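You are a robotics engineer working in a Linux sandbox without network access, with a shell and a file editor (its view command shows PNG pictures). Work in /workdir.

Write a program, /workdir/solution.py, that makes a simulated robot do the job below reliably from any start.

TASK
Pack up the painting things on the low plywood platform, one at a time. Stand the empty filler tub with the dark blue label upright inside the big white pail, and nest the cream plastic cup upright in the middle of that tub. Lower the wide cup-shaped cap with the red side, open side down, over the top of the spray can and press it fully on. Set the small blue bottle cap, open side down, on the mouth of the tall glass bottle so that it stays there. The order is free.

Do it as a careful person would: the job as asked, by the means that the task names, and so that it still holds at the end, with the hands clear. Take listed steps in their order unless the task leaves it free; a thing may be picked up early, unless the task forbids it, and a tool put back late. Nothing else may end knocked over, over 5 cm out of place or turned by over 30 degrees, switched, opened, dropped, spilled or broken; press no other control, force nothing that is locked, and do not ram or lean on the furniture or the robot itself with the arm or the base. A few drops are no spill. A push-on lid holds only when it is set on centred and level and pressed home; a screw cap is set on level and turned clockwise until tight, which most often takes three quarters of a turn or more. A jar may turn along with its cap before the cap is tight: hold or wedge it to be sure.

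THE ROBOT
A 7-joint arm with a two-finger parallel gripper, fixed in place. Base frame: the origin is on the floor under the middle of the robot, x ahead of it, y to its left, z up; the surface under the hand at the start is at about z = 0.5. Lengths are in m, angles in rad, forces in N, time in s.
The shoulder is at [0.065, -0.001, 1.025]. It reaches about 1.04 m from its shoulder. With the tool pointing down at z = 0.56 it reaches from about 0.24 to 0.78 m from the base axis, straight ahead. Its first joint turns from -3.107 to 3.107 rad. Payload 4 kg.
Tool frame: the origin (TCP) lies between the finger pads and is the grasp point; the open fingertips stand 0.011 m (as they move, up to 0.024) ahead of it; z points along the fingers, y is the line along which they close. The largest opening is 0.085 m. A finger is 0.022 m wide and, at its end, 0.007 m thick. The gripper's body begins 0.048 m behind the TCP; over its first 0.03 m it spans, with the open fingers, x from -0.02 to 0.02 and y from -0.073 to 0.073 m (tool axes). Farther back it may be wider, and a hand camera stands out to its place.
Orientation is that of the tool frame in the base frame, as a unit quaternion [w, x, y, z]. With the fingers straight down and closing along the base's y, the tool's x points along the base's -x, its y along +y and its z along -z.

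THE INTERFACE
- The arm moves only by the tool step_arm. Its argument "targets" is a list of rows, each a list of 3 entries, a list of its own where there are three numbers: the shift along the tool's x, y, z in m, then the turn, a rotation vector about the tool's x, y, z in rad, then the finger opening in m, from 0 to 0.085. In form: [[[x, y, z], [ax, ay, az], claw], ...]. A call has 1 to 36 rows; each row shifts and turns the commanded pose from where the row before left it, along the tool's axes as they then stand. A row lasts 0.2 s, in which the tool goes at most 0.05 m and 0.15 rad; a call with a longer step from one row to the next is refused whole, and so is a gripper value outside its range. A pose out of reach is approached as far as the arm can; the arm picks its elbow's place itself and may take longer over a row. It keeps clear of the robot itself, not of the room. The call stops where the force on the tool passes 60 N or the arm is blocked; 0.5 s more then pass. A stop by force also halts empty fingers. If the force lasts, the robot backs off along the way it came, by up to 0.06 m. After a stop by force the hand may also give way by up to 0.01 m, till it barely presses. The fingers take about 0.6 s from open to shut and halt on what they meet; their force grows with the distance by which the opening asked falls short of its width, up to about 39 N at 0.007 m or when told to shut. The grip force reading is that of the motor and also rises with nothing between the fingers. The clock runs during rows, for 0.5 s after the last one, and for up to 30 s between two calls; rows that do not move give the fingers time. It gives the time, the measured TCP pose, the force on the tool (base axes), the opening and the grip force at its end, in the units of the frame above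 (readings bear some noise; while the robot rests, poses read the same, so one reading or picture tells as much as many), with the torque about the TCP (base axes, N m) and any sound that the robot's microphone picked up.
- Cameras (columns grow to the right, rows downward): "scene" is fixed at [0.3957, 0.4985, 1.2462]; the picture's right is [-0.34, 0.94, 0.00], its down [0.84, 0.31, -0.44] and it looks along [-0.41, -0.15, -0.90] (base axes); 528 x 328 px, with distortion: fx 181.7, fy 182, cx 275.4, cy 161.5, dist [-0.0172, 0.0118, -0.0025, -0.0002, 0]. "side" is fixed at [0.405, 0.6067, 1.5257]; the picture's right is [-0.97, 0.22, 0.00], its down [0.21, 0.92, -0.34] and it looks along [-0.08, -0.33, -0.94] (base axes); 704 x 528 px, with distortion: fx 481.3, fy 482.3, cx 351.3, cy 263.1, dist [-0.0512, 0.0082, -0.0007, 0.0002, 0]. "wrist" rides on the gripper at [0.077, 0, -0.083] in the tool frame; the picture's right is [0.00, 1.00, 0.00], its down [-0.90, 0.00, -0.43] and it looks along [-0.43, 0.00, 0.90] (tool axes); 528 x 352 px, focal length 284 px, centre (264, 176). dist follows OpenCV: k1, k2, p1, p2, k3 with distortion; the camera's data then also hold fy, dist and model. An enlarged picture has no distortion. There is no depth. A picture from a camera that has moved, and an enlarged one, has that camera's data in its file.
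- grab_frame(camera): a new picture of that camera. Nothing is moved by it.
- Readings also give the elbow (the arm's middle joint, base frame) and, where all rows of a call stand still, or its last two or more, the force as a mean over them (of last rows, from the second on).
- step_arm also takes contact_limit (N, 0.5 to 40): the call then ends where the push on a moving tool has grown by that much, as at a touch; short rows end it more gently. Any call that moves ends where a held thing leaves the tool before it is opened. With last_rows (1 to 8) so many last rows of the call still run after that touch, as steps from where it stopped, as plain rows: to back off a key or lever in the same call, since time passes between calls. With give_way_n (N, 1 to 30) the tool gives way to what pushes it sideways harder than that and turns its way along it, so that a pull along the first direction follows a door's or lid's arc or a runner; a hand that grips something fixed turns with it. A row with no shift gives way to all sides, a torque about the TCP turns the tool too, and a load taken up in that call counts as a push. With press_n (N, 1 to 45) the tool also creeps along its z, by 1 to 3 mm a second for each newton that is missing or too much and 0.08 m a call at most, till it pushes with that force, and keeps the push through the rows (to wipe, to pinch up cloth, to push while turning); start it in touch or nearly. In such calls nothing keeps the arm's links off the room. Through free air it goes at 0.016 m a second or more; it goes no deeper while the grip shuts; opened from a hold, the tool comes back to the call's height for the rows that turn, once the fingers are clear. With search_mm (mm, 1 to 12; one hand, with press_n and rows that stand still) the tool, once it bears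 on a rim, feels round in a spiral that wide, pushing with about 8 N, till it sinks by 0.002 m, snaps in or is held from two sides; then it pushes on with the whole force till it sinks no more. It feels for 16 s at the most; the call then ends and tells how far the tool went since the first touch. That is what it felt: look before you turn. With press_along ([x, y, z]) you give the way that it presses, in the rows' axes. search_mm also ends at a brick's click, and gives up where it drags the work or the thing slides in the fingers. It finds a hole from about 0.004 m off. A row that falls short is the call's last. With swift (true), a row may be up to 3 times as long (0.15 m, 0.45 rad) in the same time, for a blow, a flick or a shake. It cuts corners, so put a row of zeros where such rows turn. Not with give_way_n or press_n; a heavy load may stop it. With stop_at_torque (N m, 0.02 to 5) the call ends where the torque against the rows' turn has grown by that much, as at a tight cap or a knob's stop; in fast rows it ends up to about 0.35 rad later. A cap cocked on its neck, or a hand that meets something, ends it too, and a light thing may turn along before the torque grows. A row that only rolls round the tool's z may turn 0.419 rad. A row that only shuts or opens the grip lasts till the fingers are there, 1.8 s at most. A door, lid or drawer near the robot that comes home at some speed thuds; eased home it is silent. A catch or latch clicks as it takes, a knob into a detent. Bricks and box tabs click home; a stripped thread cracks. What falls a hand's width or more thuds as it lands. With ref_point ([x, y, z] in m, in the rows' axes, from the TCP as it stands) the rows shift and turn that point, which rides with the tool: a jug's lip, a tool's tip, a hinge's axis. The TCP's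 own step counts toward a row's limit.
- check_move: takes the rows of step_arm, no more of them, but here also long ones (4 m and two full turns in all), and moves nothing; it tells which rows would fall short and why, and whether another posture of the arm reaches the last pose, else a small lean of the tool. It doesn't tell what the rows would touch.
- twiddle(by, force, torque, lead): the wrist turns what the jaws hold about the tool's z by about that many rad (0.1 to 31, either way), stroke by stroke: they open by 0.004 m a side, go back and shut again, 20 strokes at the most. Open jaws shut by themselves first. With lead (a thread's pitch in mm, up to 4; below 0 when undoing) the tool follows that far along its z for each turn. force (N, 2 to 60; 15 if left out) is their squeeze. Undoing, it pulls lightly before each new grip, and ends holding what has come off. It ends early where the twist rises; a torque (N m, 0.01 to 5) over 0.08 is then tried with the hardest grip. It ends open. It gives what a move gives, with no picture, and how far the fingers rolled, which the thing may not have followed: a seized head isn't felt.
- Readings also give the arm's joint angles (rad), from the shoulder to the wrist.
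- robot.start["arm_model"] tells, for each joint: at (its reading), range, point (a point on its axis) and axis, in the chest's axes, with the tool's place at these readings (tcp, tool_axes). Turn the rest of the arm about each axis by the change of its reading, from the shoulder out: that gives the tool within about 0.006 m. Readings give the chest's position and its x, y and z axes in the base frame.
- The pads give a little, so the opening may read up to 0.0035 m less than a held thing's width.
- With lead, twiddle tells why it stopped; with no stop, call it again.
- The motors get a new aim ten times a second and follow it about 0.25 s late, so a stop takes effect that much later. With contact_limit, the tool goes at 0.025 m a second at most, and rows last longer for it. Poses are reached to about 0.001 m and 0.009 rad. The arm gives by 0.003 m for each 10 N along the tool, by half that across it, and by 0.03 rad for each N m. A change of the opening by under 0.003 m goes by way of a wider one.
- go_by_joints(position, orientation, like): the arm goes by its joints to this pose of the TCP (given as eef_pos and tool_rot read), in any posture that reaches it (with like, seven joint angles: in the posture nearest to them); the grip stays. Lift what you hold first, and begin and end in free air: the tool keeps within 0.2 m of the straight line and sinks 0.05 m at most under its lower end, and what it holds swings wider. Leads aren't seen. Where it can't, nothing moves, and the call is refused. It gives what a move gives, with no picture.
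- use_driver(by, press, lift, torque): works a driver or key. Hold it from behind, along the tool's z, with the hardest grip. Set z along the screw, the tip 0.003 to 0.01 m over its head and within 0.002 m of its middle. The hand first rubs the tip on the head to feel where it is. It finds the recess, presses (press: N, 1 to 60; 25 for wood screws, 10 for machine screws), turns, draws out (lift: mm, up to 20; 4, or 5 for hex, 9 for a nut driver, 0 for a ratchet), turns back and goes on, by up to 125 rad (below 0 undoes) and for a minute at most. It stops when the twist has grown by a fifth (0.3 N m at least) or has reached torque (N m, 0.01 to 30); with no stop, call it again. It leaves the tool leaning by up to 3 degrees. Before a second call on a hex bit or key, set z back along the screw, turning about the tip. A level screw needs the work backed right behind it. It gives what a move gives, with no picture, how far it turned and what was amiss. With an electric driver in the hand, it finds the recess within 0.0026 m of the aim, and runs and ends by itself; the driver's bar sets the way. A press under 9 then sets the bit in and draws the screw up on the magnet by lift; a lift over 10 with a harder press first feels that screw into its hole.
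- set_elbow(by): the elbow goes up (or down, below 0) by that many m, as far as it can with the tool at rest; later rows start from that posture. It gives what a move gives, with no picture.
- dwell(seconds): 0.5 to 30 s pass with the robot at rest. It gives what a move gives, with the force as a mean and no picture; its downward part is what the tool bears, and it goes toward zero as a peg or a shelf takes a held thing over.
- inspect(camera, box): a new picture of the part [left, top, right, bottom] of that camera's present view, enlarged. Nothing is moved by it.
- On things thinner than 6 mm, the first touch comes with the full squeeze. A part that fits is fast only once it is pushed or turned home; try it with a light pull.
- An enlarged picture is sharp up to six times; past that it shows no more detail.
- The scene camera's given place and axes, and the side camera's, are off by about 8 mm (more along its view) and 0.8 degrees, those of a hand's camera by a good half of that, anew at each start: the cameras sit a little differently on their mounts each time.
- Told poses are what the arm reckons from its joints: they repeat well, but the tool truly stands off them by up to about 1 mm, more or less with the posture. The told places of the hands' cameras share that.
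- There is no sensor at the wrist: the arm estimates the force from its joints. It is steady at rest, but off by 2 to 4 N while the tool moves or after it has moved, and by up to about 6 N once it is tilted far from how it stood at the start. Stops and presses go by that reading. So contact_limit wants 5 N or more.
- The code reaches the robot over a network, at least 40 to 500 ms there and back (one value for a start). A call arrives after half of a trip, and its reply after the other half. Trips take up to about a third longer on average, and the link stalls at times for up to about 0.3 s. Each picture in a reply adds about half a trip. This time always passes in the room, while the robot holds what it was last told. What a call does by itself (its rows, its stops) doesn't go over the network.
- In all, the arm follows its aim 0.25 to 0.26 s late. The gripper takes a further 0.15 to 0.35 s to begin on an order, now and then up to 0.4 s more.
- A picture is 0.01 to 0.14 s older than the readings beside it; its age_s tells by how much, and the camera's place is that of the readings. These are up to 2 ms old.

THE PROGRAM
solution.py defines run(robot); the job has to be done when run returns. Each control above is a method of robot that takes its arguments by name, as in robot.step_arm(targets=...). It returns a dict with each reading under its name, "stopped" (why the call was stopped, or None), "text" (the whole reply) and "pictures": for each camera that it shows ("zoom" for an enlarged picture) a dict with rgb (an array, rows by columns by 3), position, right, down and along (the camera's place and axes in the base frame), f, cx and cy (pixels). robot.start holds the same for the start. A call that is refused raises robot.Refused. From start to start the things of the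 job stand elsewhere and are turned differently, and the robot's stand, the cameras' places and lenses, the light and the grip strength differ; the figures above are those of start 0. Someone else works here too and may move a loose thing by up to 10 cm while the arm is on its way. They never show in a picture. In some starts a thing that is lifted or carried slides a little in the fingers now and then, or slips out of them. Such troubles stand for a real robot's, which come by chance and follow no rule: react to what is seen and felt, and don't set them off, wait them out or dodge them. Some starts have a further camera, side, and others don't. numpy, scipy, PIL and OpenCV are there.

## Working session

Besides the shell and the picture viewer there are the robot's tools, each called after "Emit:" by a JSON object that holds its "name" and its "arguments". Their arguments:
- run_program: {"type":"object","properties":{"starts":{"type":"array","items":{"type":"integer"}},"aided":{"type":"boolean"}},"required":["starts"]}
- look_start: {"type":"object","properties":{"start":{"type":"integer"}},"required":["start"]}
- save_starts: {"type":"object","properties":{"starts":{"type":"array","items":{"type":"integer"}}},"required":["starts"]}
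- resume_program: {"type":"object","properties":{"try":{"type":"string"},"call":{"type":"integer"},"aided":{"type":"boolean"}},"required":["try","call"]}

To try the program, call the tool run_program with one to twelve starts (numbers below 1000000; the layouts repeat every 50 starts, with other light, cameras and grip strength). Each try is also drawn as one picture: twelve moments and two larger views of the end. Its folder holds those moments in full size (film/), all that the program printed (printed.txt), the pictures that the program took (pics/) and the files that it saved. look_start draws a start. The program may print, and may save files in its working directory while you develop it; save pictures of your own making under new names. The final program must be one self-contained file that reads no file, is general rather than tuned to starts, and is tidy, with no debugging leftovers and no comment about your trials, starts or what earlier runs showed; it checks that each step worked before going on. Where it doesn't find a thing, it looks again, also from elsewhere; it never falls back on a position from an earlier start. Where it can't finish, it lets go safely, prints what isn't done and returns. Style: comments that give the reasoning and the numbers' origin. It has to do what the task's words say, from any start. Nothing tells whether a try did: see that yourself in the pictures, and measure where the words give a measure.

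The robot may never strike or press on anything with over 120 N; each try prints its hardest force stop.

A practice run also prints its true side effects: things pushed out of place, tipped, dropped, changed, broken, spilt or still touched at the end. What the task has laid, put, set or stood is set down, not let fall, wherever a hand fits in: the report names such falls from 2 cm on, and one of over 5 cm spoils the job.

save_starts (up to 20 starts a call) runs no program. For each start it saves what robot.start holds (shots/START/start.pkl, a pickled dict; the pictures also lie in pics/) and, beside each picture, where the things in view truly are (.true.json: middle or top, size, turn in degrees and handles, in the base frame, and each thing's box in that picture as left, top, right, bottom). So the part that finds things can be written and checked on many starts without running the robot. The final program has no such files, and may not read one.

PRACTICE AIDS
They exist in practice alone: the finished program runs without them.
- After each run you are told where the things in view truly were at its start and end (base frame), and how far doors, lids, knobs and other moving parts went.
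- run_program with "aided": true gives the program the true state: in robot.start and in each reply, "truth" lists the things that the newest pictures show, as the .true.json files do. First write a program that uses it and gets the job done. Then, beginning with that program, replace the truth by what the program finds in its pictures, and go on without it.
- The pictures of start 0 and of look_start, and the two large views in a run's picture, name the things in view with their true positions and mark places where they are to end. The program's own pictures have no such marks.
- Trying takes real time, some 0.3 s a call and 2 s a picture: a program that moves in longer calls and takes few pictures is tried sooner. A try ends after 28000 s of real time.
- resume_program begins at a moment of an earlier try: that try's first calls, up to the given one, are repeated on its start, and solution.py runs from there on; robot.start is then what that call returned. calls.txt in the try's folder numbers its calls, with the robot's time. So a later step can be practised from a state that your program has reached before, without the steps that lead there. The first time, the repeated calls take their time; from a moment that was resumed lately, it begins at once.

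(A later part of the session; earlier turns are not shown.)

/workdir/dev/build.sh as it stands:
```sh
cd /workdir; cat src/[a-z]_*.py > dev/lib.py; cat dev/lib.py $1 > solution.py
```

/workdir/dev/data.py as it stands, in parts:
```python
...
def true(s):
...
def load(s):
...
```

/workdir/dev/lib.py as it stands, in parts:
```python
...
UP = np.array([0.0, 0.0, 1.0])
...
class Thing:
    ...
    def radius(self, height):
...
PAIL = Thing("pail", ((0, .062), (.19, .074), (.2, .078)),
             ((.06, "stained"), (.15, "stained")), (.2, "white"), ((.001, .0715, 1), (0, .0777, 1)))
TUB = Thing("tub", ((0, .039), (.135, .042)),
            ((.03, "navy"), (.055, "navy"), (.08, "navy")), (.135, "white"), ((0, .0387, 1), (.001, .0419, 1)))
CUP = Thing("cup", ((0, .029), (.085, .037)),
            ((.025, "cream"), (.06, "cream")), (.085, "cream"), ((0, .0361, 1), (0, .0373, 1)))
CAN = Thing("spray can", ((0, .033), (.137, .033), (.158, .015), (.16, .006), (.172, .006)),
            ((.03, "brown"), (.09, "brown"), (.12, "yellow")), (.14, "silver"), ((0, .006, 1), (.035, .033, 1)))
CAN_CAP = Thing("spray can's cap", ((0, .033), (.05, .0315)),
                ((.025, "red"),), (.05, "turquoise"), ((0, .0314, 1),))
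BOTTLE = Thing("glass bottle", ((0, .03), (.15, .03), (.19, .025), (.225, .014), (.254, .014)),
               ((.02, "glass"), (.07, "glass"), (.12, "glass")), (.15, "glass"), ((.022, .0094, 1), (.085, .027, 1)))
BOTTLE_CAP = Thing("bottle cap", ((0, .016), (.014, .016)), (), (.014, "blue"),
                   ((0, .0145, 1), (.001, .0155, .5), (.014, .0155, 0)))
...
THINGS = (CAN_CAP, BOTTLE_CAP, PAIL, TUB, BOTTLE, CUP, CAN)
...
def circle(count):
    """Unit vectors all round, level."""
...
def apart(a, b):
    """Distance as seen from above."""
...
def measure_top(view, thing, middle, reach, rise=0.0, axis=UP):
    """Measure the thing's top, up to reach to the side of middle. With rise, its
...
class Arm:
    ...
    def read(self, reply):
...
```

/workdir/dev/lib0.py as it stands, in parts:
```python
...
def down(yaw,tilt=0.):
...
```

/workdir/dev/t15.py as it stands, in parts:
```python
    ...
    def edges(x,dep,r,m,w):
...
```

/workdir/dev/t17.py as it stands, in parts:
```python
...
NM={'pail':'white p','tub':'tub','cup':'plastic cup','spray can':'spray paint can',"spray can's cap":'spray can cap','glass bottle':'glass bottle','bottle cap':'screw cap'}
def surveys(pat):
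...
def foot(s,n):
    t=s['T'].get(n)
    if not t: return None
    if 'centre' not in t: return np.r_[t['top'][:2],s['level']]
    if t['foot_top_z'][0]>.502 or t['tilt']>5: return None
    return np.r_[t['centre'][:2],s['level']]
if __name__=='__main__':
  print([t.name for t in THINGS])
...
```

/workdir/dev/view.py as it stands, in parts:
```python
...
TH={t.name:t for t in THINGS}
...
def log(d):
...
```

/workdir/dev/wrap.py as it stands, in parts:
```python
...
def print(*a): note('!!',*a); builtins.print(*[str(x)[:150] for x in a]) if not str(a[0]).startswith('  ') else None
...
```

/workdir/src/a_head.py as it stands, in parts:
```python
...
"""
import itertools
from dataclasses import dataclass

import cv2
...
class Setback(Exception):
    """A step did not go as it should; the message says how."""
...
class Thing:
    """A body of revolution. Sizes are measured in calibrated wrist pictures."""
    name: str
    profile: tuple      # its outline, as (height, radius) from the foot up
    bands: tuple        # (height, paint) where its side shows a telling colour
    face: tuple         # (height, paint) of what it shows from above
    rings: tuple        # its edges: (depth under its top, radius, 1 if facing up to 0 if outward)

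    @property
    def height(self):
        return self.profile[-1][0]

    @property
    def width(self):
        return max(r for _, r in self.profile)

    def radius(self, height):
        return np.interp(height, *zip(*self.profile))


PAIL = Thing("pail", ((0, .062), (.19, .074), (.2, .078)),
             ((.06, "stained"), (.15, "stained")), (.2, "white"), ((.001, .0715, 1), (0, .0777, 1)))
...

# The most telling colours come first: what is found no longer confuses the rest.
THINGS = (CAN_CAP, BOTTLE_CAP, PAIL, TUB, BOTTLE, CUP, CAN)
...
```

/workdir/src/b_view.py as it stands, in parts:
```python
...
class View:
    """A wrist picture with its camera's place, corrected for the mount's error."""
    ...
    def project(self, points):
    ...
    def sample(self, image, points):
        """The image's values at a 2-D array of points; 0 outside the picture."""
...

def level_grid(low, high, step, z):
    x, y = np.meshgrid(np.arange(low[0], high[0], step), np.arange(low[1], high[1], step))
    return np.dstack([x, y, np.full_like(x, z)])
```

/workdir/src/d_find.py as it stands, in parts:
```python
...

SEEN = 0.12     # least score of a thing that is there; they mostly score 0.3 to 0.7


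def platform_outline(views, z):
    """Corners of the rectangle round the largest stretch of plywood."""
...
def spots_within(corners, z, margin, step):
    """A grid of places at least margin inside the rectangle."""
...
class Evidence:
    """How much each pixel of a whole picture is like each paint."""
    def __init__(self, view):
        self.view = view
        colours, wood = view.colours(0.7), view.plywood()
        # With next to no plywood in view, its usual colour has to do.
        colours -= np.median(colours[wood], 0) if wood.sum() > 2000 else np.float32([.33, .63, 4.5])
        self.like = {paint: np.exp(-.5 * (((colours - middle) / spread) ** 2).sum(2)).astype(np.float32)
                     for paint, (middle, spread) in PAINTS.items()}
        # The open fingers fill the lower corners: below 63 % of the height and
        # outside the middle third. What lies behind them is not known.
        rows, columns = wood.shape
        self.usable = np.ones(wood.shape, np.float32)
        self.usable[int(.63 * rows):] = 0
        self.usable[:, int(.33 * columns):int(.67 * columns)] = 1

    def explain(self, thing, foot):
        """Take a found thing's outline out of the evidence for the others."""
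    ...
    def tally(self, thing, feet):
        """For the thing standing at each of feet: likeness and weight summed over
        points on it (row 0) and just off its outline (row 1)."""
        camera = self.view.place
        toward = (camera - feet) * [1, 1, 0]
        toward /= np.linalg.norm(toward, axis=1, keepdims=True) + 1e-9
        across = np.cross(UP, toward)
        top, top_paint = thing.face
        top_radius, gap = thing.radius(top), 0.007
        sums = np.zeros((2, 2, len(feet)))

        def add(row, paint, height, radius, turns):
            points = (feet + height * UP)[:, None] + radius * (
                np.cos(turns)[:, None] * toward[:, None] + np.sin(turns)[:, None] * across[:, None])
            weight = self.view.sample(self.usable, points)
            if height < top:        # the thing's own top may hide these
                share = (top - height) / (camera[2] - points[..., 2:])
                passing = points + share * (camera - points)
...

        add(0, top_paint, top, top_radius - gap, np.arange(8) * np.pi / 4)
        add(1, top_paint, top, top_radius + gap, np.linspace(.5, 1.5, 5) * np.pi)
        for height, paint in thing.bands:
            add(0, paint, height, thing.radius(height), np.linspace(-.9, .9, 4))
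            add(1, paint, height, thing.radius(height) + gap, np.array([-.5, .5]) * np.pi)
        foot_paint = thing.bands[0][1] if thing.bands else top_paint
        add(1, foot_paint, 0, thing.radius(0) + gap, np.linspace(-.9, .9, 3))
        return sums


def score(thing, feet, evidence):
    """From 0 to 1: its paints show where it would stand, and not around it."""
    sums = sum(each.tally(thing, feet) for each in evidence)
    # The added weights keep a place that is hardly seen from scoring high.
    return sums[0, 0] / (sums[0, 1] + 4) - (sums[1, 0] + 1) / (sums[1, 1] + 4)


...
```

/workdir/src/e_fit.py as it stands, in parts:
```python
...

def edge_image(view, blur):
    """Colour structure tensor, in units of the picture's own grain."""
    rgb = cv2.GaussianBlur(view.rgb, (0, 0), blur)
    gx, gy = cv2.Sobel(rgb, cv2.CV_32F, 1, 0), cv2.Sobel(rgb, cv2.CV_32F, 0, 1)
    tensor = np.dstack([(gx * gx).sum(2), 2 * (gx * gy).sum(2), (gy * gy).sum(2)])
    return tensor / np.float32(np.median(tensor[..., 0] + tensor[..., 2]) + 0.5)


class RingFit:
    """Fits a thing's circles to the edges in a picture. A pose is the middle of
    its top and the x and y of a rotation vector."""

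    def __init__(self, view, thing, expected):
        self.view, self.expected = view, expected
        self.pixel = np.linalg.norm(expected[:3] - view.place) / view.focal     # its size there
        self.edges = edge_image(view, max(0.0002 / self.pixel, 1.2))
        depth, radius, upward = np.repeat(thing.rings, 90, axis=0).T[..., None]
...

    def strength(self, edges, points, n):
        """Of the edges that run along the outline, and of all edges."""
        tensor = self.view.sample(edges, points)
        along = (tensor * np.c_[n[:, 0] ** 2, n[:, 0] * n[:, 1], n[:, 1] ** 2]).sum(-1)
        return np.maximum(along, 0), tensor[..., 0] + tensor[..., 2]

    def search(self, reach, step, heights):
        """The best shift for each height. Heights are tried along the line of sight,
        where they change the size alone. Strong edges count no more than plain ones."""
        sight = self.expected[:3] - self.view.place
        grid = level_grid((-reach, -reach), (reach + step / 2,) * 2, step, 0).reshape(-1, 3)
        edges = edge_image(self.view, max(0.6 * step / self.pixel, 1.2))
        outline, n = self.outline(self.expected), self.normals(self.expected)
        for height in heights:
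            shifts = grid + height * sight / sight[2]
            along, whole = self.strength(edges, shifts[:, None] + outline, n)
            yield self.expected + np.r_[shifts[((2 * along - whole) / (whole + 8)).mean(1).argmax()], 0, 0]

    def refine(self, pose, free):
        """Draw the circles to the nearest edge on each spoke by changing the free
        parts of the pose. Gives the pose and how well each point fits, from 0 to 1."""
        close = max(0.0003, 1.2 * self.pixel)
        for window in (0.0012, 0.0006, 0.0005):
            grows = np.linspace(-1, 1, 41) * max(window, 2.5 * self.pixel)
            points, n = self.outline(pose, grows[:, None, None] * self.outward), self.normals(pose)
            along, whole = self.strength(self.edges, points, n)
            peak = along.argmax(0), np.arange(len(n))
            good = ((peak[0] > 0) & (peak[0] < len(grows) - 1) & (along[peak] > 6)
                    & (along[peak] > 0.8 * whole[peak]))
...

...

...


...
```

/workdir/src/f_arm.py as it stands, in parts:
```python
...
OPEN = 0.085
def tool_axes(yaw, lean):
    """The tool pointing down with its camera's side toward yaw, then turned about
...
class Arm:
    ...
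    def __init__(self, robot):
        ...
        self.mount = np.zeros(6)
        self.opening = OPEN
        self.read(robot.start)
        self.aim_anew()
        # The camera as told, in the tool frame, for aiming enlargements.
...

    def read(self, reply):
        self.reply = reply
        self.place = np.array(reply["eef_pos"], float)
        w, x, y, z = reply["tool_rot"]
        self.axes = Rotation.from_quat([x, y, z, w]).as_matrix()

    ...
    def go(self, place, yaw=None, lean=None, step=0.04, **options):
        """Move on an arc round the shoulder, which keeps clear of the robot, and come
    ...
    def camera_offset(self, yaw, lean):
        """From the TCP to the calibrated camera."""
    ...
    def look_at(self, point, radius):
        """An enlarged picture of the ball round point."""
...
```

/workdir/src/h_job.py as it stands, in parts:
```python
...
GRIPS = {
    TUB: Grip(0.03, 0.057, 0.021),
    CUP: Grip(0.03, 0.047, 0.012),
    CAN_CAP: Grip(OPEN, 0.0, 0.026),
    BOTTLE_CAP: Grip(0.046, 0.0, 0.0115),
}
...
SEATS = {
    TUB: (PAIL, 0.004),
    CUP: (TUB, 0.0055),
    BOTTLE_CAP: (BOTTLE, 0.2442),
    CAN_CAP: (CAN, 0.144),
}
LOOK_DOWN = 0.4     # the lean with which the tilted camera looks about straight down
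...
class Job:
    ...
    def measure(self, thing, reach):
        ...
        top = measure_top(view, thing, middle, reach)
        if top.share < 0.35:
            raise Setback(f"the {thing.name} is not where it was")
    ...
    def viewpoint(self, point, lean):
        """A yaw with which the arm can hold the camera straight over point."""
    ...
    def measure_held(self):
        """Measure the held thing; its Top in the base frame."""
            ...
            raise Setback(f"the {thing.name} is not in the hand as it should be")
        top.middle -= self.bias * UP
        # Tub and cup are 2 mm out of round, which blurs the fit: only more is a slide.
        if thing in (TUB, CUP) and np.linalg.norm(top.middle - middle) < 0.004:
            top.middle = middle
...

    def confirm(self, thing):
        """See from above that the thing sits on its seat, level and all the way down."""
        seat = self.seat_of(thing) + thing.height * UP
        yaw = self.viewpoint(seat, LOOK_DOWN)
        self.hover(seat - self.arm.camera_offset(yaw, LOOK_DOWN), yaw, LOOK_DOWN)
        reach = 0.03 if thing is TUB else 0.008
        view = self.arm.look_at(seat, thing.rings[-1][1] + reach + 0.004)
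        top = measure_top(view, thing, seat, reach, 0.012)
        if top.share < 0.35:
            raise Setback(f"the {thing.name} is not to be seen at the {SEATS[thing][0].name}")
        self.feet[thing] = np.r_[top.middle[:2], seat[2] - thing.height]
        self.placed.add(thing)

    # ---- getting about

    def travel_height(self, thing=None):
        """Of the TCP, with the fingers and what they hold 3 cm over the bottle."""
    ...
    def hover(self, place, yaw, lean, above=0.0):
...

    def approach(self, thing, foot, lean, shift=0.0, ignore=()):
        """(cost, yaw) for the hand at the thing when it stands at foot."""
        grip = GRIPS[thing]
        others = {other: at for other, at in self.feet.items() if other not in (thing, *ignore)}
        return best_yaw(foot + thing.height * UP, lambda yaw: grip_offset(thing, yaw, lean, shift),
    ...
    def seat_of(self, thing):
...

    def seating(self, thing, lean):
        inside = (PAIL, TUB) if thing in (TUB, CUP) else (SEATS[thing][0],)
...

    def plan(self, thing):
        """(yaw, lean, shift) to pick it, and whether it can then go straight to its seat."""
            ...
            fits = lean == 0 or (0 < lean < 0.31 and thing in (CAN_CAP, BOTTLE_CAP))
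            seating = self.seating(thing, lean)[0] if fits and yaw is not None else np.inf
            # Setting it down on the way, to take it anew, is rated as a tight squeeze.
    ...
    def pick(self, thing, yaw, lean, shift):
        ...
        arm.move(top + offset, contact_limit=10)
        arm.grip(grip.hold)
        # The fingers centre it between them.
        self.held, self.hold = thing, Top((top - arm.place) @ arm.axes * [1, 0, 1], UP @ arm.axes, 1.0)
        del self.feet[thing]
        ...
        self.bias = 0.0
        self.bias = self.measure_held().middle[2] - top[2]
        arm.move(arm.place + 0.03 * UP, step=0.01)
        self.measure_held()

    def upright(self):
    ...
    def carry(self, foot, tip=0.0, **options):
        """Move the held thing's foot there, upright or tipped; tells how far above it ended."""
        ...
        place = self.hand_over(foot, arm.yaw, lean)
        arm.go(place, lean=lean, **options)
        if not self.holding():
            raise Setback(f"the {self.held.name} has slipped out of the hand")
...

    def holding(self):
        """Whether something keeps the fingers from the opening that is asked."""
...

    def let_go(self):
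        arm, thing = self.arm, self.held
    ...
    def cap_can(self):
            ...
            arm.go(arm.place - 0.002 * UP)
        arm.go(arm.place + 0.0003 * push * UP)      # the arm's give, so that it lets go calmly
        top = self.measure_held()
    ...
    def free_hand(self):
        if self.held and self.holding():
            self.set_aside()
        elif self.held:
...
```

View /workdir/v/a.png

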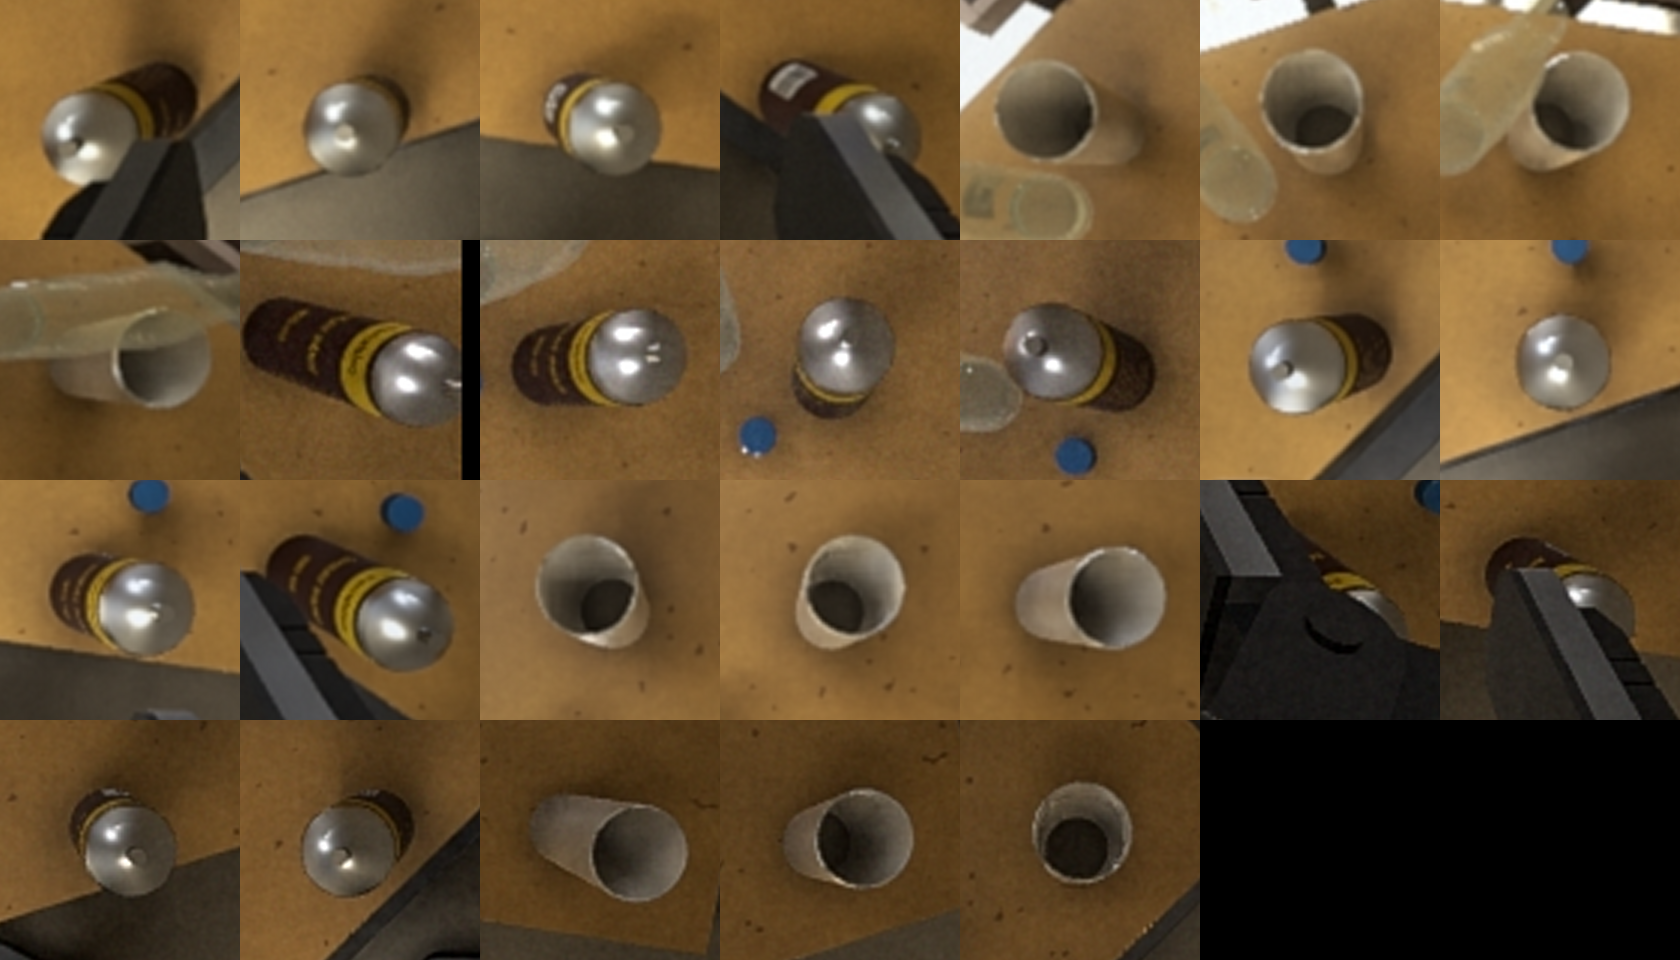

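```bash
cd /workdir; cat dev/t7.py; python3 - <<'E'
s=open('src/d_find.py').read()
s=s.replace('''        # The open fingers fill''','''        self.edges = edge_image(view, 1.5)
        # The open fingers fill''')
s=s.replace('''points on it (row 0) and just off its outline (row 1)."""''','''points on it (row 0), just off its outline (row 1) and on its rim (row 2)."""''')
s=s.replace("sums = np.zeros((2, 2, len(feet)))","sums = np.zeros((3, 2, len(feet)))")
s=s.replace('''        return sums

''','''        middles = (feet + top * UP)[:, None]
        rim = middles + top_radius * circle(12)
        outward = self.view.project(rim) - self.view.project(middles)
        along, whole = edge_strength(self.view, self.edges, rim, outward)
        weight = self.view.sample(self.usable, rim)
        sums[2] = (weight * (2 * along - whole) / (whole + 30)).sum(1), weight.sum(1)
        return sums

''')
s=s.replace('''    return sums[0, 0] / (sums[0, 1] + 4) - (sums[1, 0] + 1) / (sums[1, 1] + 4)''','''    on, off, rim = (sums[:, 0] + [[0], [1], [0]]) / (sums[:, 1] + 4)
    return on - off, rim''')
open('src/d_find.py','w').write(s)
s=open('src/e_fit.py').read()
i=s.index('def edge_image'); j=s.index('class RingFit')
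ed=s[i:j]; s=s[:i]+s[j:]
i=s.index('    def strength'); j=s.index('    def search')
s=s[:i]+s[j:]
s=s.replace("self.strength(edges,","edge_strength(self.view, edges,").replace("self.strength(self.edges,","edge_strength(self.view, self.edges,")
open('src/e_fit.py','w').write(s)
b=open('src/b_view.py').read()
b=b.replace("def level_grid",ed+'''def edge_strength(view, edges, points, normals):
    """At points: of the edges that lie across the normals in the picture, and of all edges."""
    xx, xy, yy = np.moveaxis(view.sample(edges, points), -1, 0)
    x, y = np.moveaxis(normals, -1, 0)
    return np.maximum(xx * x * x + xy * x * y + yy * y * y, 0) / (x * x + y * y + 1e-9), xx + yy


def level_grid''')
open('src/b_view.py','w').write(b)
E
sh dev/build.sh dev/wrap.py
cat > dev/t19.py <<'E'
from t17 import *
import data
def cases():
    for s in surveys(sys.argv[1]):
        yield s['id'],[View(p,s['mount']) for p in s['pics']],spots_within(s['corners'],s['level'],.005,.005),{n:foot(s,n) for n in NM},s['things']
if __name__=='__main__':
  R=[]
  for id,V,spots,F,names in cases():
    if len(V)>4 and not id.endswith(' 0'): continue
    E=[Evidence(v) for v in V]; o=[]
    for t in THINGS:
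        f=F[t.name]
        if t.name not in names: continue
        c,r=score(t,spots,E)
        free=np.ones(len(spots),bool)
        for u in THINGS[:THINGS.index(t)]:
            if F[u.name] is not None: free&=apart(spots,F[u.name])>t.radius(0)+u.radius(0)
        d=apart(spots,f) if f is not None else np.ones(len(spots))
        R.append((id,t.name,c[free],r[free],d[free]))
        if f is not None:
            for e in E: e.explain(t,f)
  pickle.dump(R,open('/tmp/R.pkl','wb'))
E
python3 dev/t19.py 025; cat > dev/t20.py <<'E'
import pickle,numpy as np
R=pickle.load(open('/tmp/R.pkl','rb'))
for nm,fn in (('colour',lambda c,r:c),('rim',lambda c,r:r),('sum.5',lambda c,r:c+.5*r),('sum1',lambda c,r:c+r),('prod',lambda c,r:np.maximum(c,0)*np.maximum(r+.2,0))):
    print(nm)
    for n in dict.fromkeys(x[1] for x in R):
        tr=[fn(c,r)[d<.012].max() for id,k,c,r,d in R if k==n and (d<.012).any()]; fa=[fn(c,r)[d>.04].max() for id,k,c,r,d in R if k==n and not (n=="spray can's cap" and not (d<.012).any())]
        print('   %-16s true %.2f %.2f  false %.2f %.2f'%(n,min(tr),np.median(tr),np.median(fa),max(fa)))
E
python3 dev/t20.py
```

```text
from data import *
from lib import *
import time
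C=pickle.load(open('dev/cal.pkl','rb'))
NM2={PAIL:'pail',TUB:'tub',CUP:'cup',CAN:'can',CAN_CAP:'can cap',BOTTLE:'bottle',BOTTLE_CAP:'bottle cap'}
print([t.name for t in THINGS])
for s in range(14):
    t0=time.time()
    V=[View(l['pic'],C[s][:6]) for l in load(s)][:int(sys.argv[1])]; T=true(s); z=C[s][6]
    c=platform_outline(V,z); sp=spots_within(c,z,0.005,0.005)
    F=find_things(V,THINGS,sp,{})
    print(s,' | '.join('%2.0f %.2f %.2f'%(1e3*apart(f[0],T.get(NM2[t],f[0])),f[1],f[2]) for t,f in F.items()),len(sp),'%.1fs'%(time.time()-t0), c.mean(0).round(3))
colour
   spray can's cap  true 0.53 0.70  false 0.08 0.11
   bottle cap       true 0.61 0.68  false -0.03 -0.01
   pail             true 0.52 0.56  false 0.18 0.23
   tub              true 0.32 0.49  false 0.08 0.12
   glass bottle     true 0.49 0.56  false 0.18 0.20
   cup              true 0.42 0.50  false 0.19 0.26
   spray can        true 0.19 0.39  false 0.10 0.14
rim
   spray can's cap  true 0.82 0.84  false 0.40 0.55
   bottle cap       true 0.59 0.69  false 0.30 0.40
   pail             true 0.74 0.81  false 0.26 0.30
   tub              true 0.67 0.72  false 0.26 0.29
   glass bottle     true 0.09 0.17  false 0.44 0.52
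   cup              true 0.64 0.68  false 0.33 0.41
   spray can        true 0.39 0.46  false 0.21 0.23
sum.5
   spray can's cap  true 0.95 1.11  false 0.17 0.24
   bottle cap       true 0.95 1.03  false 0.12 0.16
   pail             true 0.92 0.96  false 0.22 0.29
   tub              true 0.67 0.83  false 0.15 0.18
   glass bottle     true 0.60 0.65  false 0.24 0.33
   cup              true 0.75 0.83  false 0.27 0.34
   spray can        true 0.42 0.64  false 0.13 0.15
sum1
   spray can's cap  true 1.37 1.52  false 0.37 0.52
   bottle cap       true 1.26 1.37  false 0.27 0.36
   pail             true 1.28 1.35  false 0.31 0.38
   tub              true 1.01 1.17  false 0.26 0.32
   glass bottle     true 0.66 0.74  false 0.45 0.59
   cup              true 1.07 1.16  false 0.43 0.52
   spray can        true 0.64 0.86  false 0.23 0.27
prod
   spray can's cap  true 0.55 0.71  false 0.01 0.02
   bottle cap       true 0.53 0.61  false 0.00 0.00
   pail             true 0.51 0.56  false 0.05 0.08
   tub              true 0.29 0.43  false 0.02 0.03
   glass bottle     true 0.17 0.21  false 0.04 0.06
   cup              true 0.36 0.43  false 0.06 0.09
   spray can        true 0.13 0.27  false 0.02 0.03
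```

```bash
cd /workdir; sed -i 's/    return on - off, rim/    return on - off + 0.5 * rim/' src/d_find.py; sh dev/build.sh dev/wrap.py; cat > dev/t7.py <<'E'
from data import *
from lib import *
C=pickle.load(open('dev/cal.pkl','rb'))
NM2={PAIL:'pail',TUB:'tub',CUP:'cup',CAN:'can',CAN_CAP:'can cap',BOTTLE:'bottle',BOTTLE_CAP:'bottle cap'}
print([t.name for t in THINGS])
for s in range(14):
    V=[View(l['pic'],C[s][:6]) for l in load(s)][:int(sys.argv[1])]; T=true(s); z=C[s][6]
    c=platform_outline(V,z); sp=spots_within(c,z,0.005,0.005); E=[Evidence(v) for v in V]; o=[]; taken={}
    for t in THINGS:
        free=np.ones(len(sp),bool)
        for u,f in taken.items(): free&=apart(sp,f)>t.radius(0)+u.radius(0)
        sc=score(t,sp[free],E); f=taken[t]=sp[free][sc.argmax()]
        o.append('%2.0f %.2f %.2f'%(1e3*apart(f,T.get(NM2[t],f)),sc.max(),sc[apart(sp[free],f)>.04].max()))
        for e in E: e.explain(t,f)
    print(s,' | '.join(o))
E
python3 dev/t7.py 4
```

```text
["spray can's cap", 'bottle cap', 'pail', 'tub', 'glass bottle', 'cup', 'spray can']
0  0 0.98 0.25 |  1 1.00 0.11 |  1 0.85 0.18 |  5 0.70 0.10 |  3 0.58 0.17 |  4 0.75 0.22 |  2 0.52 0.23
1  1 1.07 0.20 |  1 1.01 0.14 |  2 0.87 0.24 |  3 0.92 0.12 |  5 0.69 0.21 |  2 0.77 0.23 |  3 0.38 0.10
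2  1 0.99 0.21 |  1 0.96 0.12 |  1 0.94 0.19 |  0 0.65 0.15 |  2 0.59 0.27 |  4 0.80 0.28 |  2 0.54 0.12
3  3 1.16 0.21 |  2 1.00 0.16 |  3 0.84 0.26 |  4 0.90 0.16 |  3 0.70 0.26 |  3 0.79 0.25 |  1 0.56 0.12
4  2 1.09 0.17 |  2 0.84 0.13 |  2 0.86 0.29 |  3 0.93 0.18 |  2 0.72 0.28 |  4 0.82 0.32 |  5 0.51 0.11
5  2 1.03 0.20 |  2 0.87 0.09 |  1 0.66 0.16 |  3 0.81 0.15 |  5 0.57 0.23 |  1 0.75 0.24 |  3 0.62 0.13
6  1 1.16 0.16 |  1 1.06 0.11 |  2 0.90 0.23 |  3 0.75 0.17 |  3 0.75 0.22 |  3 0.87 0.24 |  2 0.54 0.13
7  0 1.04 0.27 |  2 1.03 0.11 |  0 0.75 0.20 |  3 0.73 0.12 |  5 0.62 0.20 |  5 0.85 0.39 |  3 0.54 0.13
8  2 1.11 0.19 |  1 0.93 0.09 |  2 0.72 0.18 |  2 0.84 0.15 |  2 0.57 0.24 |  4 0.73 0.17 |  3 0.45 0.15
9  4 1.01 0.17 |  3 0.70 0.16 |  4 0.76 0.20 |  1 0.85 0.13 |  2 0.71 0.18 |  5 0.73 0.33 |  5 0.64 0.24
10  1 1.06 0.17 |  1 0.77 0.19 |  2 0.96 0.20 |  3 0.82 0.14 |  0 0.65 0.24 |  6 0.78 0.31 |  3 0.65 0.13
11  3 0.99 0.17 |  4 0.92 0.13 |  3 0.82 0.17 |  2 0.90 0.15 |  1 0.59 0.20 |  3 0.82 0.38 |  1 0.51 0.13
12  4 1.02 0.14 |  1 0.76 0.18 |  1 0.94 0.20 |  6 0.89 0.17 |  1 0.59 0.23 |  6 0.88 0.31 |  2 0.65 0.15
13  2 1.01 0.22 |  3 0.98 0.12 |  3 0.81 0.23 |  2 0.66 0.16 |  4 0.68 0.17 |  5 0.82 0.32 |  4 0.57 0.11
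```

```bash
cd /workdir; cat > dev/t21.py <<'E'
from view import *
import dataclasses
Ls=[l for d in glob.glob('runs/025*') for l in log(d)]
for n,ks in (("spray can's cap",(1,.993,.988)),('bottle cap',(1,.995)),('cup',(1,1.007,1.013)),('tub',(1,1.005,1.01))):
  for k in ks:
    th=dataclasses.replace(TH[n],rings=tuple((d,r*k,u) for d,r,u in TH[n].rings)); o={'stand':[],'held':[],'conf':[]}
    for l in Ls:
        tr=l['truth']
        if l['name']!=n or not tr or apart(tr['centre'],l['top'][0])>.012: continue
        t=measure_top(View(l['pic'],l['mount']),th,*l['args'],**l['kw'])
        o['held' if l['held'] and len(l['args'])>2 else 'conf' if len(l['args'])>2 else 'stand'].append((t.share,(t.middle[2]-tr['foot_top_z'][1]-(l['level']-.5)*0)*1e3))
    print(n,k,*['%s n%d share %.2f/%.2f dz %.1f+-%.1f |'%(m,len(v),min(x[0] for x in v),np.median([x[0] for x in v]),np.mean([x[1] for x in v]),np.std([x[1] for x in v])) for m,v in o.items() if v])
E
python3 dev/t21.py
```

```text
spray can's cap 1 stand n14 share 0.43/0.58 dz 0.2+-0.4 | held n38 share 0.94/0.98 dz -1.0+-0.4 | conf n4 share 1.00/1.00 dz -2.0+-0.3 |
spray can's cap 0.993 stand n14 share 0.53/0.99 dz 0.2+-0.4 | held n38 share 0.92/0.99 dz -0.5+-0.4 | conf n4 share 1.00/1.00 dz -0.4+-0.3 |
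spray can's cap 0.988 stand n14 share 0.68/1.00 dz 0.2+-0.4 | held n38 share 0.94/0.99 dz -0.1+-0.3 | conf n4 share 1.00/1.00 dz 0.7+-0.2 |
bottle cap 1 stand n10 share 0.89/1.00 dz 0.2+-0.5 | held n22 share 0.94/0.99 dz -0.6+-0.3 | conf n4 share 1.00/1.00 dz -1.5+-0.4 |
bottle cap 0.995 stand n10 share 0.99/1.00 dz 0.2+-0.5 | held n22 share 0.93/0.99 dz -0.1+-0.3 | conf n4 share 1.00/1.00 dz 2.0+-4.5 |
cup 1 stand n13 share 0.50/0.64 dz 0.1+-0.5 | held n18 share 0.64/0.72 dz 0.1+-1.0 |
cup 1.007 stand n13 share 0.49/0.72 dz 0.1+-0.5 | held n18 share 0.60/0.72 dz -1.0+-1.3 |
cup 1.013 stand n13 share 0.52/0.87 dz 0.1+-0.5 | held n18 share 0.56/0.71 dz -1.6+-1.1 |
tub 1 stand n14 share 0.43/0.79 dz 0.4+-0.6 | held n15 share 0.64/0.71 dz -0.6+-1.6 | conf n4 share 0.92/0.96 dz 0.5+-0.3 |
tub 1.005 stand n14 share 0.48/0.72 dz 0.4+-0.6 | held n15 share 0.66/0.71 dz -1.2+-1.4 | conf n4 share 0.92/0.95 dz -0.9+-0.3 |
tub 1.01 stand n14 share 0.48/0.67 dz 0.4+-0.6 | held n15 share 0.67/0.71 dz -1.6+-1.5 | conf n4 share 0.87/0.90 dz -2.2+-0.3 |
```

```bash
cd /workdir; python3 - <<'E'
import re
s=open('src/a_head.py').read()
i=s.index('PAIL = Thing'); j=s.index('# The most telling')
s=s[:i]+'''PAIL = Thing("pail", profile=((0, .062), (.19, .074), (.2, .078)),
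             bands=((.06, "stained"), (.15, "stained")), face=(.2, "white"), least_score=.45,
             rings=((.001, .0715, 1), (0, .0777, 1)), least_share=.45)
TUB = Thing("tub", profile=((0, .039), (.135, .042)),
            bands=((.03, "navy"), (.055, "navy"), (.08, "navy")), face=(.135, "white"), least_score=.45,
            rings=((0, .0387, 1), (.001, .0419, 1)), least_share=.33)
CUP = Thing("cup", profile=((0, .029), (.085, .037)),
            bands=((.025, "cream"), (.06, "cream")), face=(.085, "cream"), least_score=.55,
            rings=((0, .0362, 1), (0, .0374, 1)), least_share=.33)
CAN = Thing("spray can", profile=((0, .033), (.137, .033), (.158, .015), (.16, .006), (.172, .006)),
            bands=((.03, "brown"), (.09, "brown"), (.12, "yellow")), face=(.14, "silver"), least_score=.3,
            rings=((0, .006, 1), (.035, .033, 1)), least_share=.5)
CAN_CAP = Thing("spray can's cap", profile=((0, .033), (.05, .0315)),
                bands=((.025, "red"),), face=(.05, "turquoise"), least_score=.55,
                rings=((0, .0311, 1),), least_share=.5)
BOTTLE = Thing("glass bottle", profile=((0, .03), (.15, .03), (.19, .025), (.225, .014), (.254, .014)),
               bands=((.02, "glass"), (.07, "glass"), (.12, "glass")), face=(.15, "glass"), least_score=.42,
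               rings=((.022, .0094, 1), (.085, .027, 1)), least_share=.7)
BOTTLE_CAP = Thing("bottle cap", profile=((0, .016), (.014, .016)),
                   bands=(), face=(.014, "blue"), least_score=.45,
                   rings=((0, .01443, 1), (.001, .01543, .5), (.014, .01543, 0)), least_share=.75)

'''+s[j:]
s=s.replace('''    rings: tuple        # its edges: (depth under its top, radius, 1 if facing up to 0 if outward)
''','''    least_score: float  # for being found: midway between its own score and bare places'
    rings: tuple        # its edges: (depth under its top, radius, 1 if facing up to 0 if outward)
    least_share: float  # of its outline that must show these edges, likewise
''')
open('src/a_head.py','w').write(s)
s=open('src/d_find.py').read()
s=s.replace("SEEN = 0.12     # least score of a thing that is there; they mostly score 0.3 to 0.7\n\n\n","").replace("> SEEN","> thing.least_score")
s=s.replace('"""From 0 to 1: its paints show where it would stand, and not around it."""','"""High if its paints show where it would stand and not around it, and its rim is an edge."""')
open('src/d_find.py','w').write(s)
s=open('src/f_arm.py').read()
s=s.replace('''        self.opening = OPEN
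        self.read(robot.start)''','''        self.opening = OPEN
        self.heard = ""             # the sounds since this was last cleared
        self.read(robot.start)''')
s=s.replace('''        self.reply = reply
''','''        self.reply = reply
        self.heard += "".join(line for line in reply.get("text", "").splitlines() if "heard" in line)
''')
open('src/f_arm.py','w').write(s)
s=open('src/h_job.py').read()
s=s.replace("top.share < 0.35","top.share < thing.least_share")
s=s.replace('''        top.middle -= self.bias * UP
        # Tub and cup are 2 mm out of round, which blurs the fit: only more is a slide.
        if thing in (TUB, CUP) and np.linalg.norm(top.middle - middle) < 0.004:''','''        top.middle -= self.bias * UP
        # Tub and cup are 2 mm out of round, which blurs the fit: only more is a slide.
        if thing in (TUB, CUP) and np.linalg.norm(top.middle - middle) < 0.006:''')
i=s.index("    def confirm"); j=s.index("    # ---- getting about")
s=s[:i]+'''    def confirm(self, thing):
        """See whether the thing sits on its seat, level and all the way down."""
        seat = self.seat_of(thing) + thing.height * UP
        # Into the pail one sees from above only; a cap's height and tilt show from aside.
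        aside = 0.0 if thing in (TUB, CUP) else 0.08
        yaw = self.viewpoint(seat, LOOK_DOWN)
        self.hover(seat + aside * tool_axes(yaw, 0)[:, 1] - self.arm.camera_offset(yaw, LOOK_DOWN), yaw, LOOK_DOWN)
        reach = 0.03 if thing is TUB else 0.008
        view = self.arm.look_at(seat, thing.rings[-1][1] + reach + 0.004)
        top = measure_top(view, thing, seat, reach, 0.012)
        if top.share < thing.least_share:
            raise Setback(f"the {thing.name} is not to be seen at the {SEATS[thing][0].name}")
        self.feet[thing] = np.r_[top.middle[:2], seat[2] - thing.height]
        self.placed.add(thing)

'''+s[j:]
s=s.replace('''    def approach(self, thing, foot, lean, shift=0.0, ignore=()):
        """(cost, yaw) for the hand at the thing when it stands at foot."""
        grip = GRIPS[thing]
        others = {other: at for other, at in self.feet.items() if other not in (thing, *ignore)}''','''    def approach(self, thing, foot, lean, shift=0.0):
        """(cost, yaw) for the hand at the thing when it stands at foot. What it then
        stands in or on is known to leave room."""
        grip = GRIPS[thing]
        others = {other: at for other, at in self.feet.items()
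                  if other is not thing and apart(at, foot) > other.radius(0)}''')
i=s.index("    def seating"); j=s.index("    def plan")
s=s[:i]+s[j:]
s=s.replace("self.seating(thing, lean)","self.approach(thing, self.seat_of(thing), lean)")
s=s.replace('''        arm.go(place, lean=lean, **options)
        if not self.holding():''','''        arm.go(place, lean=lean, **options)
        if self.lost():''')
i=s.index("    def holding"); j=s.index("    def let_go")
s=s[:i]+'''    def lost(self):
        """Whether the held thing is gone. Spread fingers do not tell; its fall does."""
        return "thud" in self.arm.heard if GRIPS[self.held].hold else self.arm.reply["width"] < 0.01

'''+s[j:]
s=s.replace("        arm.grip(grip.hold)\n","        arm.grip(grip.hold)\n        arm.heard = \"\"\n")
s=s.replace('''        if self.held and self.holding():
''','''        if self.held and not self.lost():
''')
s=s.replace('''        self.measure_held()
        self.carry(foot + 0.015 * UP, contact_limit=10)
        self.measure_held()
        self.carry(foot - 0.002 * UP, contact_limit=6)''','''        self.carry(foot + 0.03 * UP)
        with suppress(Setback):     # however it hangs, it has to be put down
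            self.measure_held()
        self.carry(foot - 0.002 * UP, contact_limit=6)''')
s=s.replace("arm.go(arm.place + 0.0003 * push * UP)","arm.go(arm.place + 0.0005 * push * UP)")
open('src/h_job.py','w').write(s)
s=open('src/a_head.py').read()
s=s.replace("import itertools\n","import itertools\nfrom contextlib import suppress\n")
open('src/a_head.py','w').write(s)
E
sh dev/build.sh dev/wrap.py; python3 -c "import sys; sys.path.insert(0,'dev'); import lib"
```

```text
(no output)
```

Emit:
{"name": "run_program", "arguments": {"starts": [1,3,4,6,7,9,12,19], "aided": true}}

```text
start 1: the program ran to its end; ended at 611 s after 282 calls; force stops 0; side effects: tub tipped; tub was dropped, not set down; floor cup was dropped, not set down; picture: runs/026_start1/film.png
truly, at the start (base frame, m): screw cap middle [0.579, 0.24, 0.507], turned -45.0 degrees; glass bottle middle [0.597, 0.458, 0.627], turned -179.0 degrees; spray paint can middle [0.414, 0.27, 0.586], turned -30.0 degrees; empty filler tub middle [0.681, 0.049, 0.567], turned -44.0 degrees; white pot top [0.281, 0.536, 0.504], turned 133.0 degrees; plastic cup middle [0.682, 0.335, 0.542], turned -113.0 degrees
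truly, at the end (base frame, m): screw cap middle [0.597, 0.458, 0.751], turned -36.0 degrees; glass bottle middle [0.597, 0.458, 0.627], turned -179.0 degrees; spray paint can middle [0.414, 0.27, 0.586], turned -30.0 degrees; empty filler tub middle [0.3, 0.373, 0.539], turned -57.0 degrees; white pot top [0.285, 0.54, 0.504], turned 133.0 degrees; plastic cup middle [0.292, 0.562, 0.546], turned 98.0 degrees; spray can cap middle [0.414, 0.27, 0.669], turned -48.0 degrees; white pail middle [0.285, 0.54, 0.6], turned 133.0 degrees
cup: the cup does not go down into the tub
cup: the cup has slipped out of the hand
cup: the cup does not go down into the tub
cup: the cup does not go down into the tub

start 3: the program ran to its end; ended at 558 s after 269 calls; force stops 0; side effects: none; picture: runs/026_start3/film.png
truly, at the start (base frame, m): screw cap middle [0.588, 0.248, 0.507], turned -45.0 degrees; glass bottle middle [0.547, 0.433, 0.627], turned 30.0 degrees; spray paint can middle [0.498, 0.211, 0.586], turned -125.0 degrees; empty filler tub middle [0.662, 0.095, 0.567], turned -169.0 degrees; white pot top [0.248, 0.509, 0.504], turned -88.0 degrees; plastic cup middle [0.712, 0.281, 0.542], turned 148.0 degrees
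truly, at the end (base frame, m): screw cap middle [0.547, 0.433, 0.751], turned 18.0 degrees; glass bottle middle [0.547, 0.433, 0.627], turned 30.0 degrees; spray paint can middle [0.498, 0.211, 0.586], turned -125.0 degrees; empty filler tub middle [0.401, 0.355, 0.567], turned -131.0 degrees; white pot top [0.248, 0.509, 0.504], turned -88.0 degrees; plastic cup middle [0.403, 0.357, 0.583], turned 166.0 degrees; spray can cap middle [0.498, 0.211, 0.669], turned -53.0 degrees
cup: the cup is not where it was
cup: the cup does not go down into the tub
bottle cap: the bottle cap is not where it was
bottle cap: the bottle cap is not where it was

start 4: the program ran to its end; ended at 422 s after 193 calls; force stops 0; side effects: none; picture: runs/026_start4/film.png
truly, at the start (base frame, m): screw cap middle [0.596, 0.224, 0.507], turned -45.0 degrees; glass bottle middle [0.392, 0.326, 0.627], turned 100.0 degrees; spray paint can middle [0.53, 0.272, 0.586], turned -33.0 degrees; empty filler tub middle [0.663, 0.03, 0.567], turned 112.0 degrees; white pot top [0.246, 0.511, 0.504], turned -175.0 degrees; plastic cup middle [0.785, 0.075, 0.542], turned -68.0 degrees; white pail middle [0.246, 0.511, 0.6], turned -175.0 degrees; spray can cap middle [0.469, 0.507, 0.525], turned -45.0 degrees
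truly, at the end (base frame, m): screw cap middle [0.392, 0.326, 0.751], turned -90.0 degrees; glass bottle middle [0.392, 0.326, 0.627], turned 100.0 degrees; spray paint can middle [0.53, 0.272, 0.586], turned -33.0 degrees; empty filler tub middle [0.247, 0.513, 0.571], turned 177.0 degrees; plastic cup middle [0.248, 0.512, 0.551], turned -3.0 degrees; spray can cap middle [0.53, 0.272, 0.669], turned -66.0 degrees

start 6: the program ran to its end; ended at 514 s after 238 calls; force stops 0; side effects: none; picture: runs/026_start6/film.png
truly, at the start (base frame, m): screw cap middle [0.677, 0.215, 0.507], turned -45.0 degrees; glass bottle middle [0.646, 0.344, 0.627], turned 129.0 degrees; spray paint can middle [0.551, 0.144, 0.586], turned 60.0 degrees; empty filler tub middle [0.738, 0.269, 0.567], turned 32.0 degrees; plastic cup middle [0.822, 0.058, 0.542], turned 42.0 degrees
truly, at the end (base frame, m): screw cap middle [0.646, 0.344, 0.751], turned -40.0 degrees; glass bottle middle [0.646, 0.344, 0.627], turned 129.0 degrees; spray paint can middle [0.551, 0.143, 0.586], turned 60.0 degrees; empty filler tub middle [0.439, 0.341, 0.567], turned 64.0 degrees; plastic cup middle [0.441, 0.343, 0.583], turned 80.0 degrees; spray can cap middle [0.551, 0.143, 0.669], turned -74.0 degrees
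cup: the cup does not go down into the tub

start 7: the program ran to its end; ended at 540 s after 228 calls; force stops 0; side effects: none; picture: runs/026_start7/film.png
truly, at the start (base frame, m): screw cap middle [0.508, 0.383, 0.507], turned -45.0 degrees; glass bottle middle [0.477, 0.473, 0.627], turned -110.0 degrees; spray paint can middle [0.358, 0.383, 0.586], turned 108.0 degrees; empty filler tub middle [0.601, 0.208, 0.567], turned 17.0 degrees; white pot top [0.198, 0.573, 0.504], turned 18.0 degrees; plastic cup middle [0.767, 0.215, 0.542], turned 99.0 degrees
truly, at the end (base frame, m): screw cap middle [0.477, 0.473, 0.751], turned 34.0 degrees; glass bottle middle [0.477, 0.473, 0.627], turned -110.0 degrees; spray paint can middle [0.358, 0.383, 0.586], turned 108.0 degrees; empty filler tub middle [0.198, 0.576, 0.571], turned 75.0 degrees; white pot top [0.198, 0.573, 0.504], turned 18.0 degrees; plastic cup middle [0.198, 0.576, 0.552], turned 152.0 degrees; spray can cap middle [0.358, 0.383, 0.669], turned -49.0 degrees; white pail middle [0.198, 0.573, 0.6], turned 18.0 degrees
cup: the cup is not in the hand as it should be

start 9: the program ran to its end; ended at 517 s after 260 calls; force stops 0; side effects: none; picture: runs/026_start9/film.png
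truly, at the start (base frame, m): screw cap middle [0.531, 0.289, 0.507], turned -45.0 degrees; glass bottle middle [0.375, 0.395, 0.627], turned 145.0 degrees; spray paint can middle [0.459, 0.344, 0.586], turned 14.0 degrees; empty filler tub middle [0.608, 0.014, 0.567], turned 55.0 degrees; white pot top [0.196, 0.521, 0.504], turned -139.0 degrees; plastic cup middle [0.662, 0.333, 0.542], turned 99.0 degrees
truly, at the end (base frame, m): screw cap middle [0.375, 0.395, 0.751], turned 90.0 degrees; glass bottle middle [0.375, 0.395, 0.627], turned 145.0 degrees; spray paint can middle [0.46, 0.344, 0.586], turned 14.0 degrees; empty filler tub middle [0.505, 0.153, 0.567], turned 73.0 degrees; white pot top [0.196, 0.521, 0.504], turned -139.0 degrees; plastic cup middle [0.506, 0.156, 0.585], turned 85.0 degrees; spray can cap middle [0.46, 0.344, 0.669], turned -85.0 degrees
cup: the cup is not where it was
cup: the cup does not go down into the tub
cup: the cup is not to be seen at the tub
cup: the cup is not to be seen at the tub

start 12: the program ran to its end; ended at 447 s after 210 calls; force stops 0; side effects: none; picture: runs/026_start12/film.png
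truly, at the start (base frame, m): screw cap middle [0.694, 0.198, 0.507], turned -45.0 degrees; glass bottle middle [0.655, 0.344, 0.627], turned 46.0 degrees; spray paint can middle [0.623, 0.165, 0.586], turned 111.0 degrees; empty filler tub middle [0.812, 0.091, 0.567], turned 91.0 degrees; white pot top [0.435, 0.3, 0.504], turned 39.0 degrees; plastic cup middle [0.773, 0.222, 0.542], turned 128.0 degrees; white pail middle [0.435, 0.3, 0.6], turned 39.0 degrees
truly, at the end (base frame, m): screw cap middle [0.655, 0.344, 0.751], turned 109.0 degrees; glass bottle middle [0.655, 0.344, 0.627], turned 46.0 degrees; spray paint can middle [0.623, 0.165, 0.586], turned 111.0 degrees; empty filler tub middle [0.437, 0.297, 0.571], turned 123.0 degrees; plastic cup middle [0.436, 0.297, 0.552], turned 149.0 degrees; spray can cap middle [0.623, 0.165, 0.669], turned -63.0 degrees; white pail middle [0.436, 0.3, 0.6], turned 39.0 degrees

start 19: the program ran to its end; ended at 593 s after 248 calls; force stops 0; side effects: none; picture: runs/026_start19/film.png
truly, at the start (base frame, m): screw cap middle [0.435, 0.315, 0.507], turned -45.0 degrees; glass bottle middle [0.243, 0.4, 0.627], turned -66.0 degrees; spray paint can middle [0.405, 0.245, 0.586], turned -121.0 degrees; empty filler tub middle [0.624, 0.125, 0.567], turned -88.0 degrees; white pot top [0.109, 0.462, 0.504], turned -134.0 degrees; plastic cup middle [0.351, 0.363, 0.542], turned 123.0 degrees
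truly, at the end (base frame, m): screw cap middle [0.242, 0.4, 0.751], turned 83.0 degrees; glass bottle middle [0.243, 0.4, 0.627], turned -66.0 degrees; spray paint can middle [0.409, 0.238, 0.586], turned -121.0 degrees; empty filler tub middle [0.392, 0.447, 0.567], turned -47.0 degrees; white pot top [0.109, 0.462, 0.504], turned -134.0 degrees; plastic cup middle [0.394, 0.446, 0.581], turned 150.0 degrees; spray can cap middle [0.409, 0.238, 0.669], turned -77.0 degrees
cup: the cup does not go down into the tub
cup: the cup is not to be seen at the tub
cup: the cup is not to be seen at the tub
```

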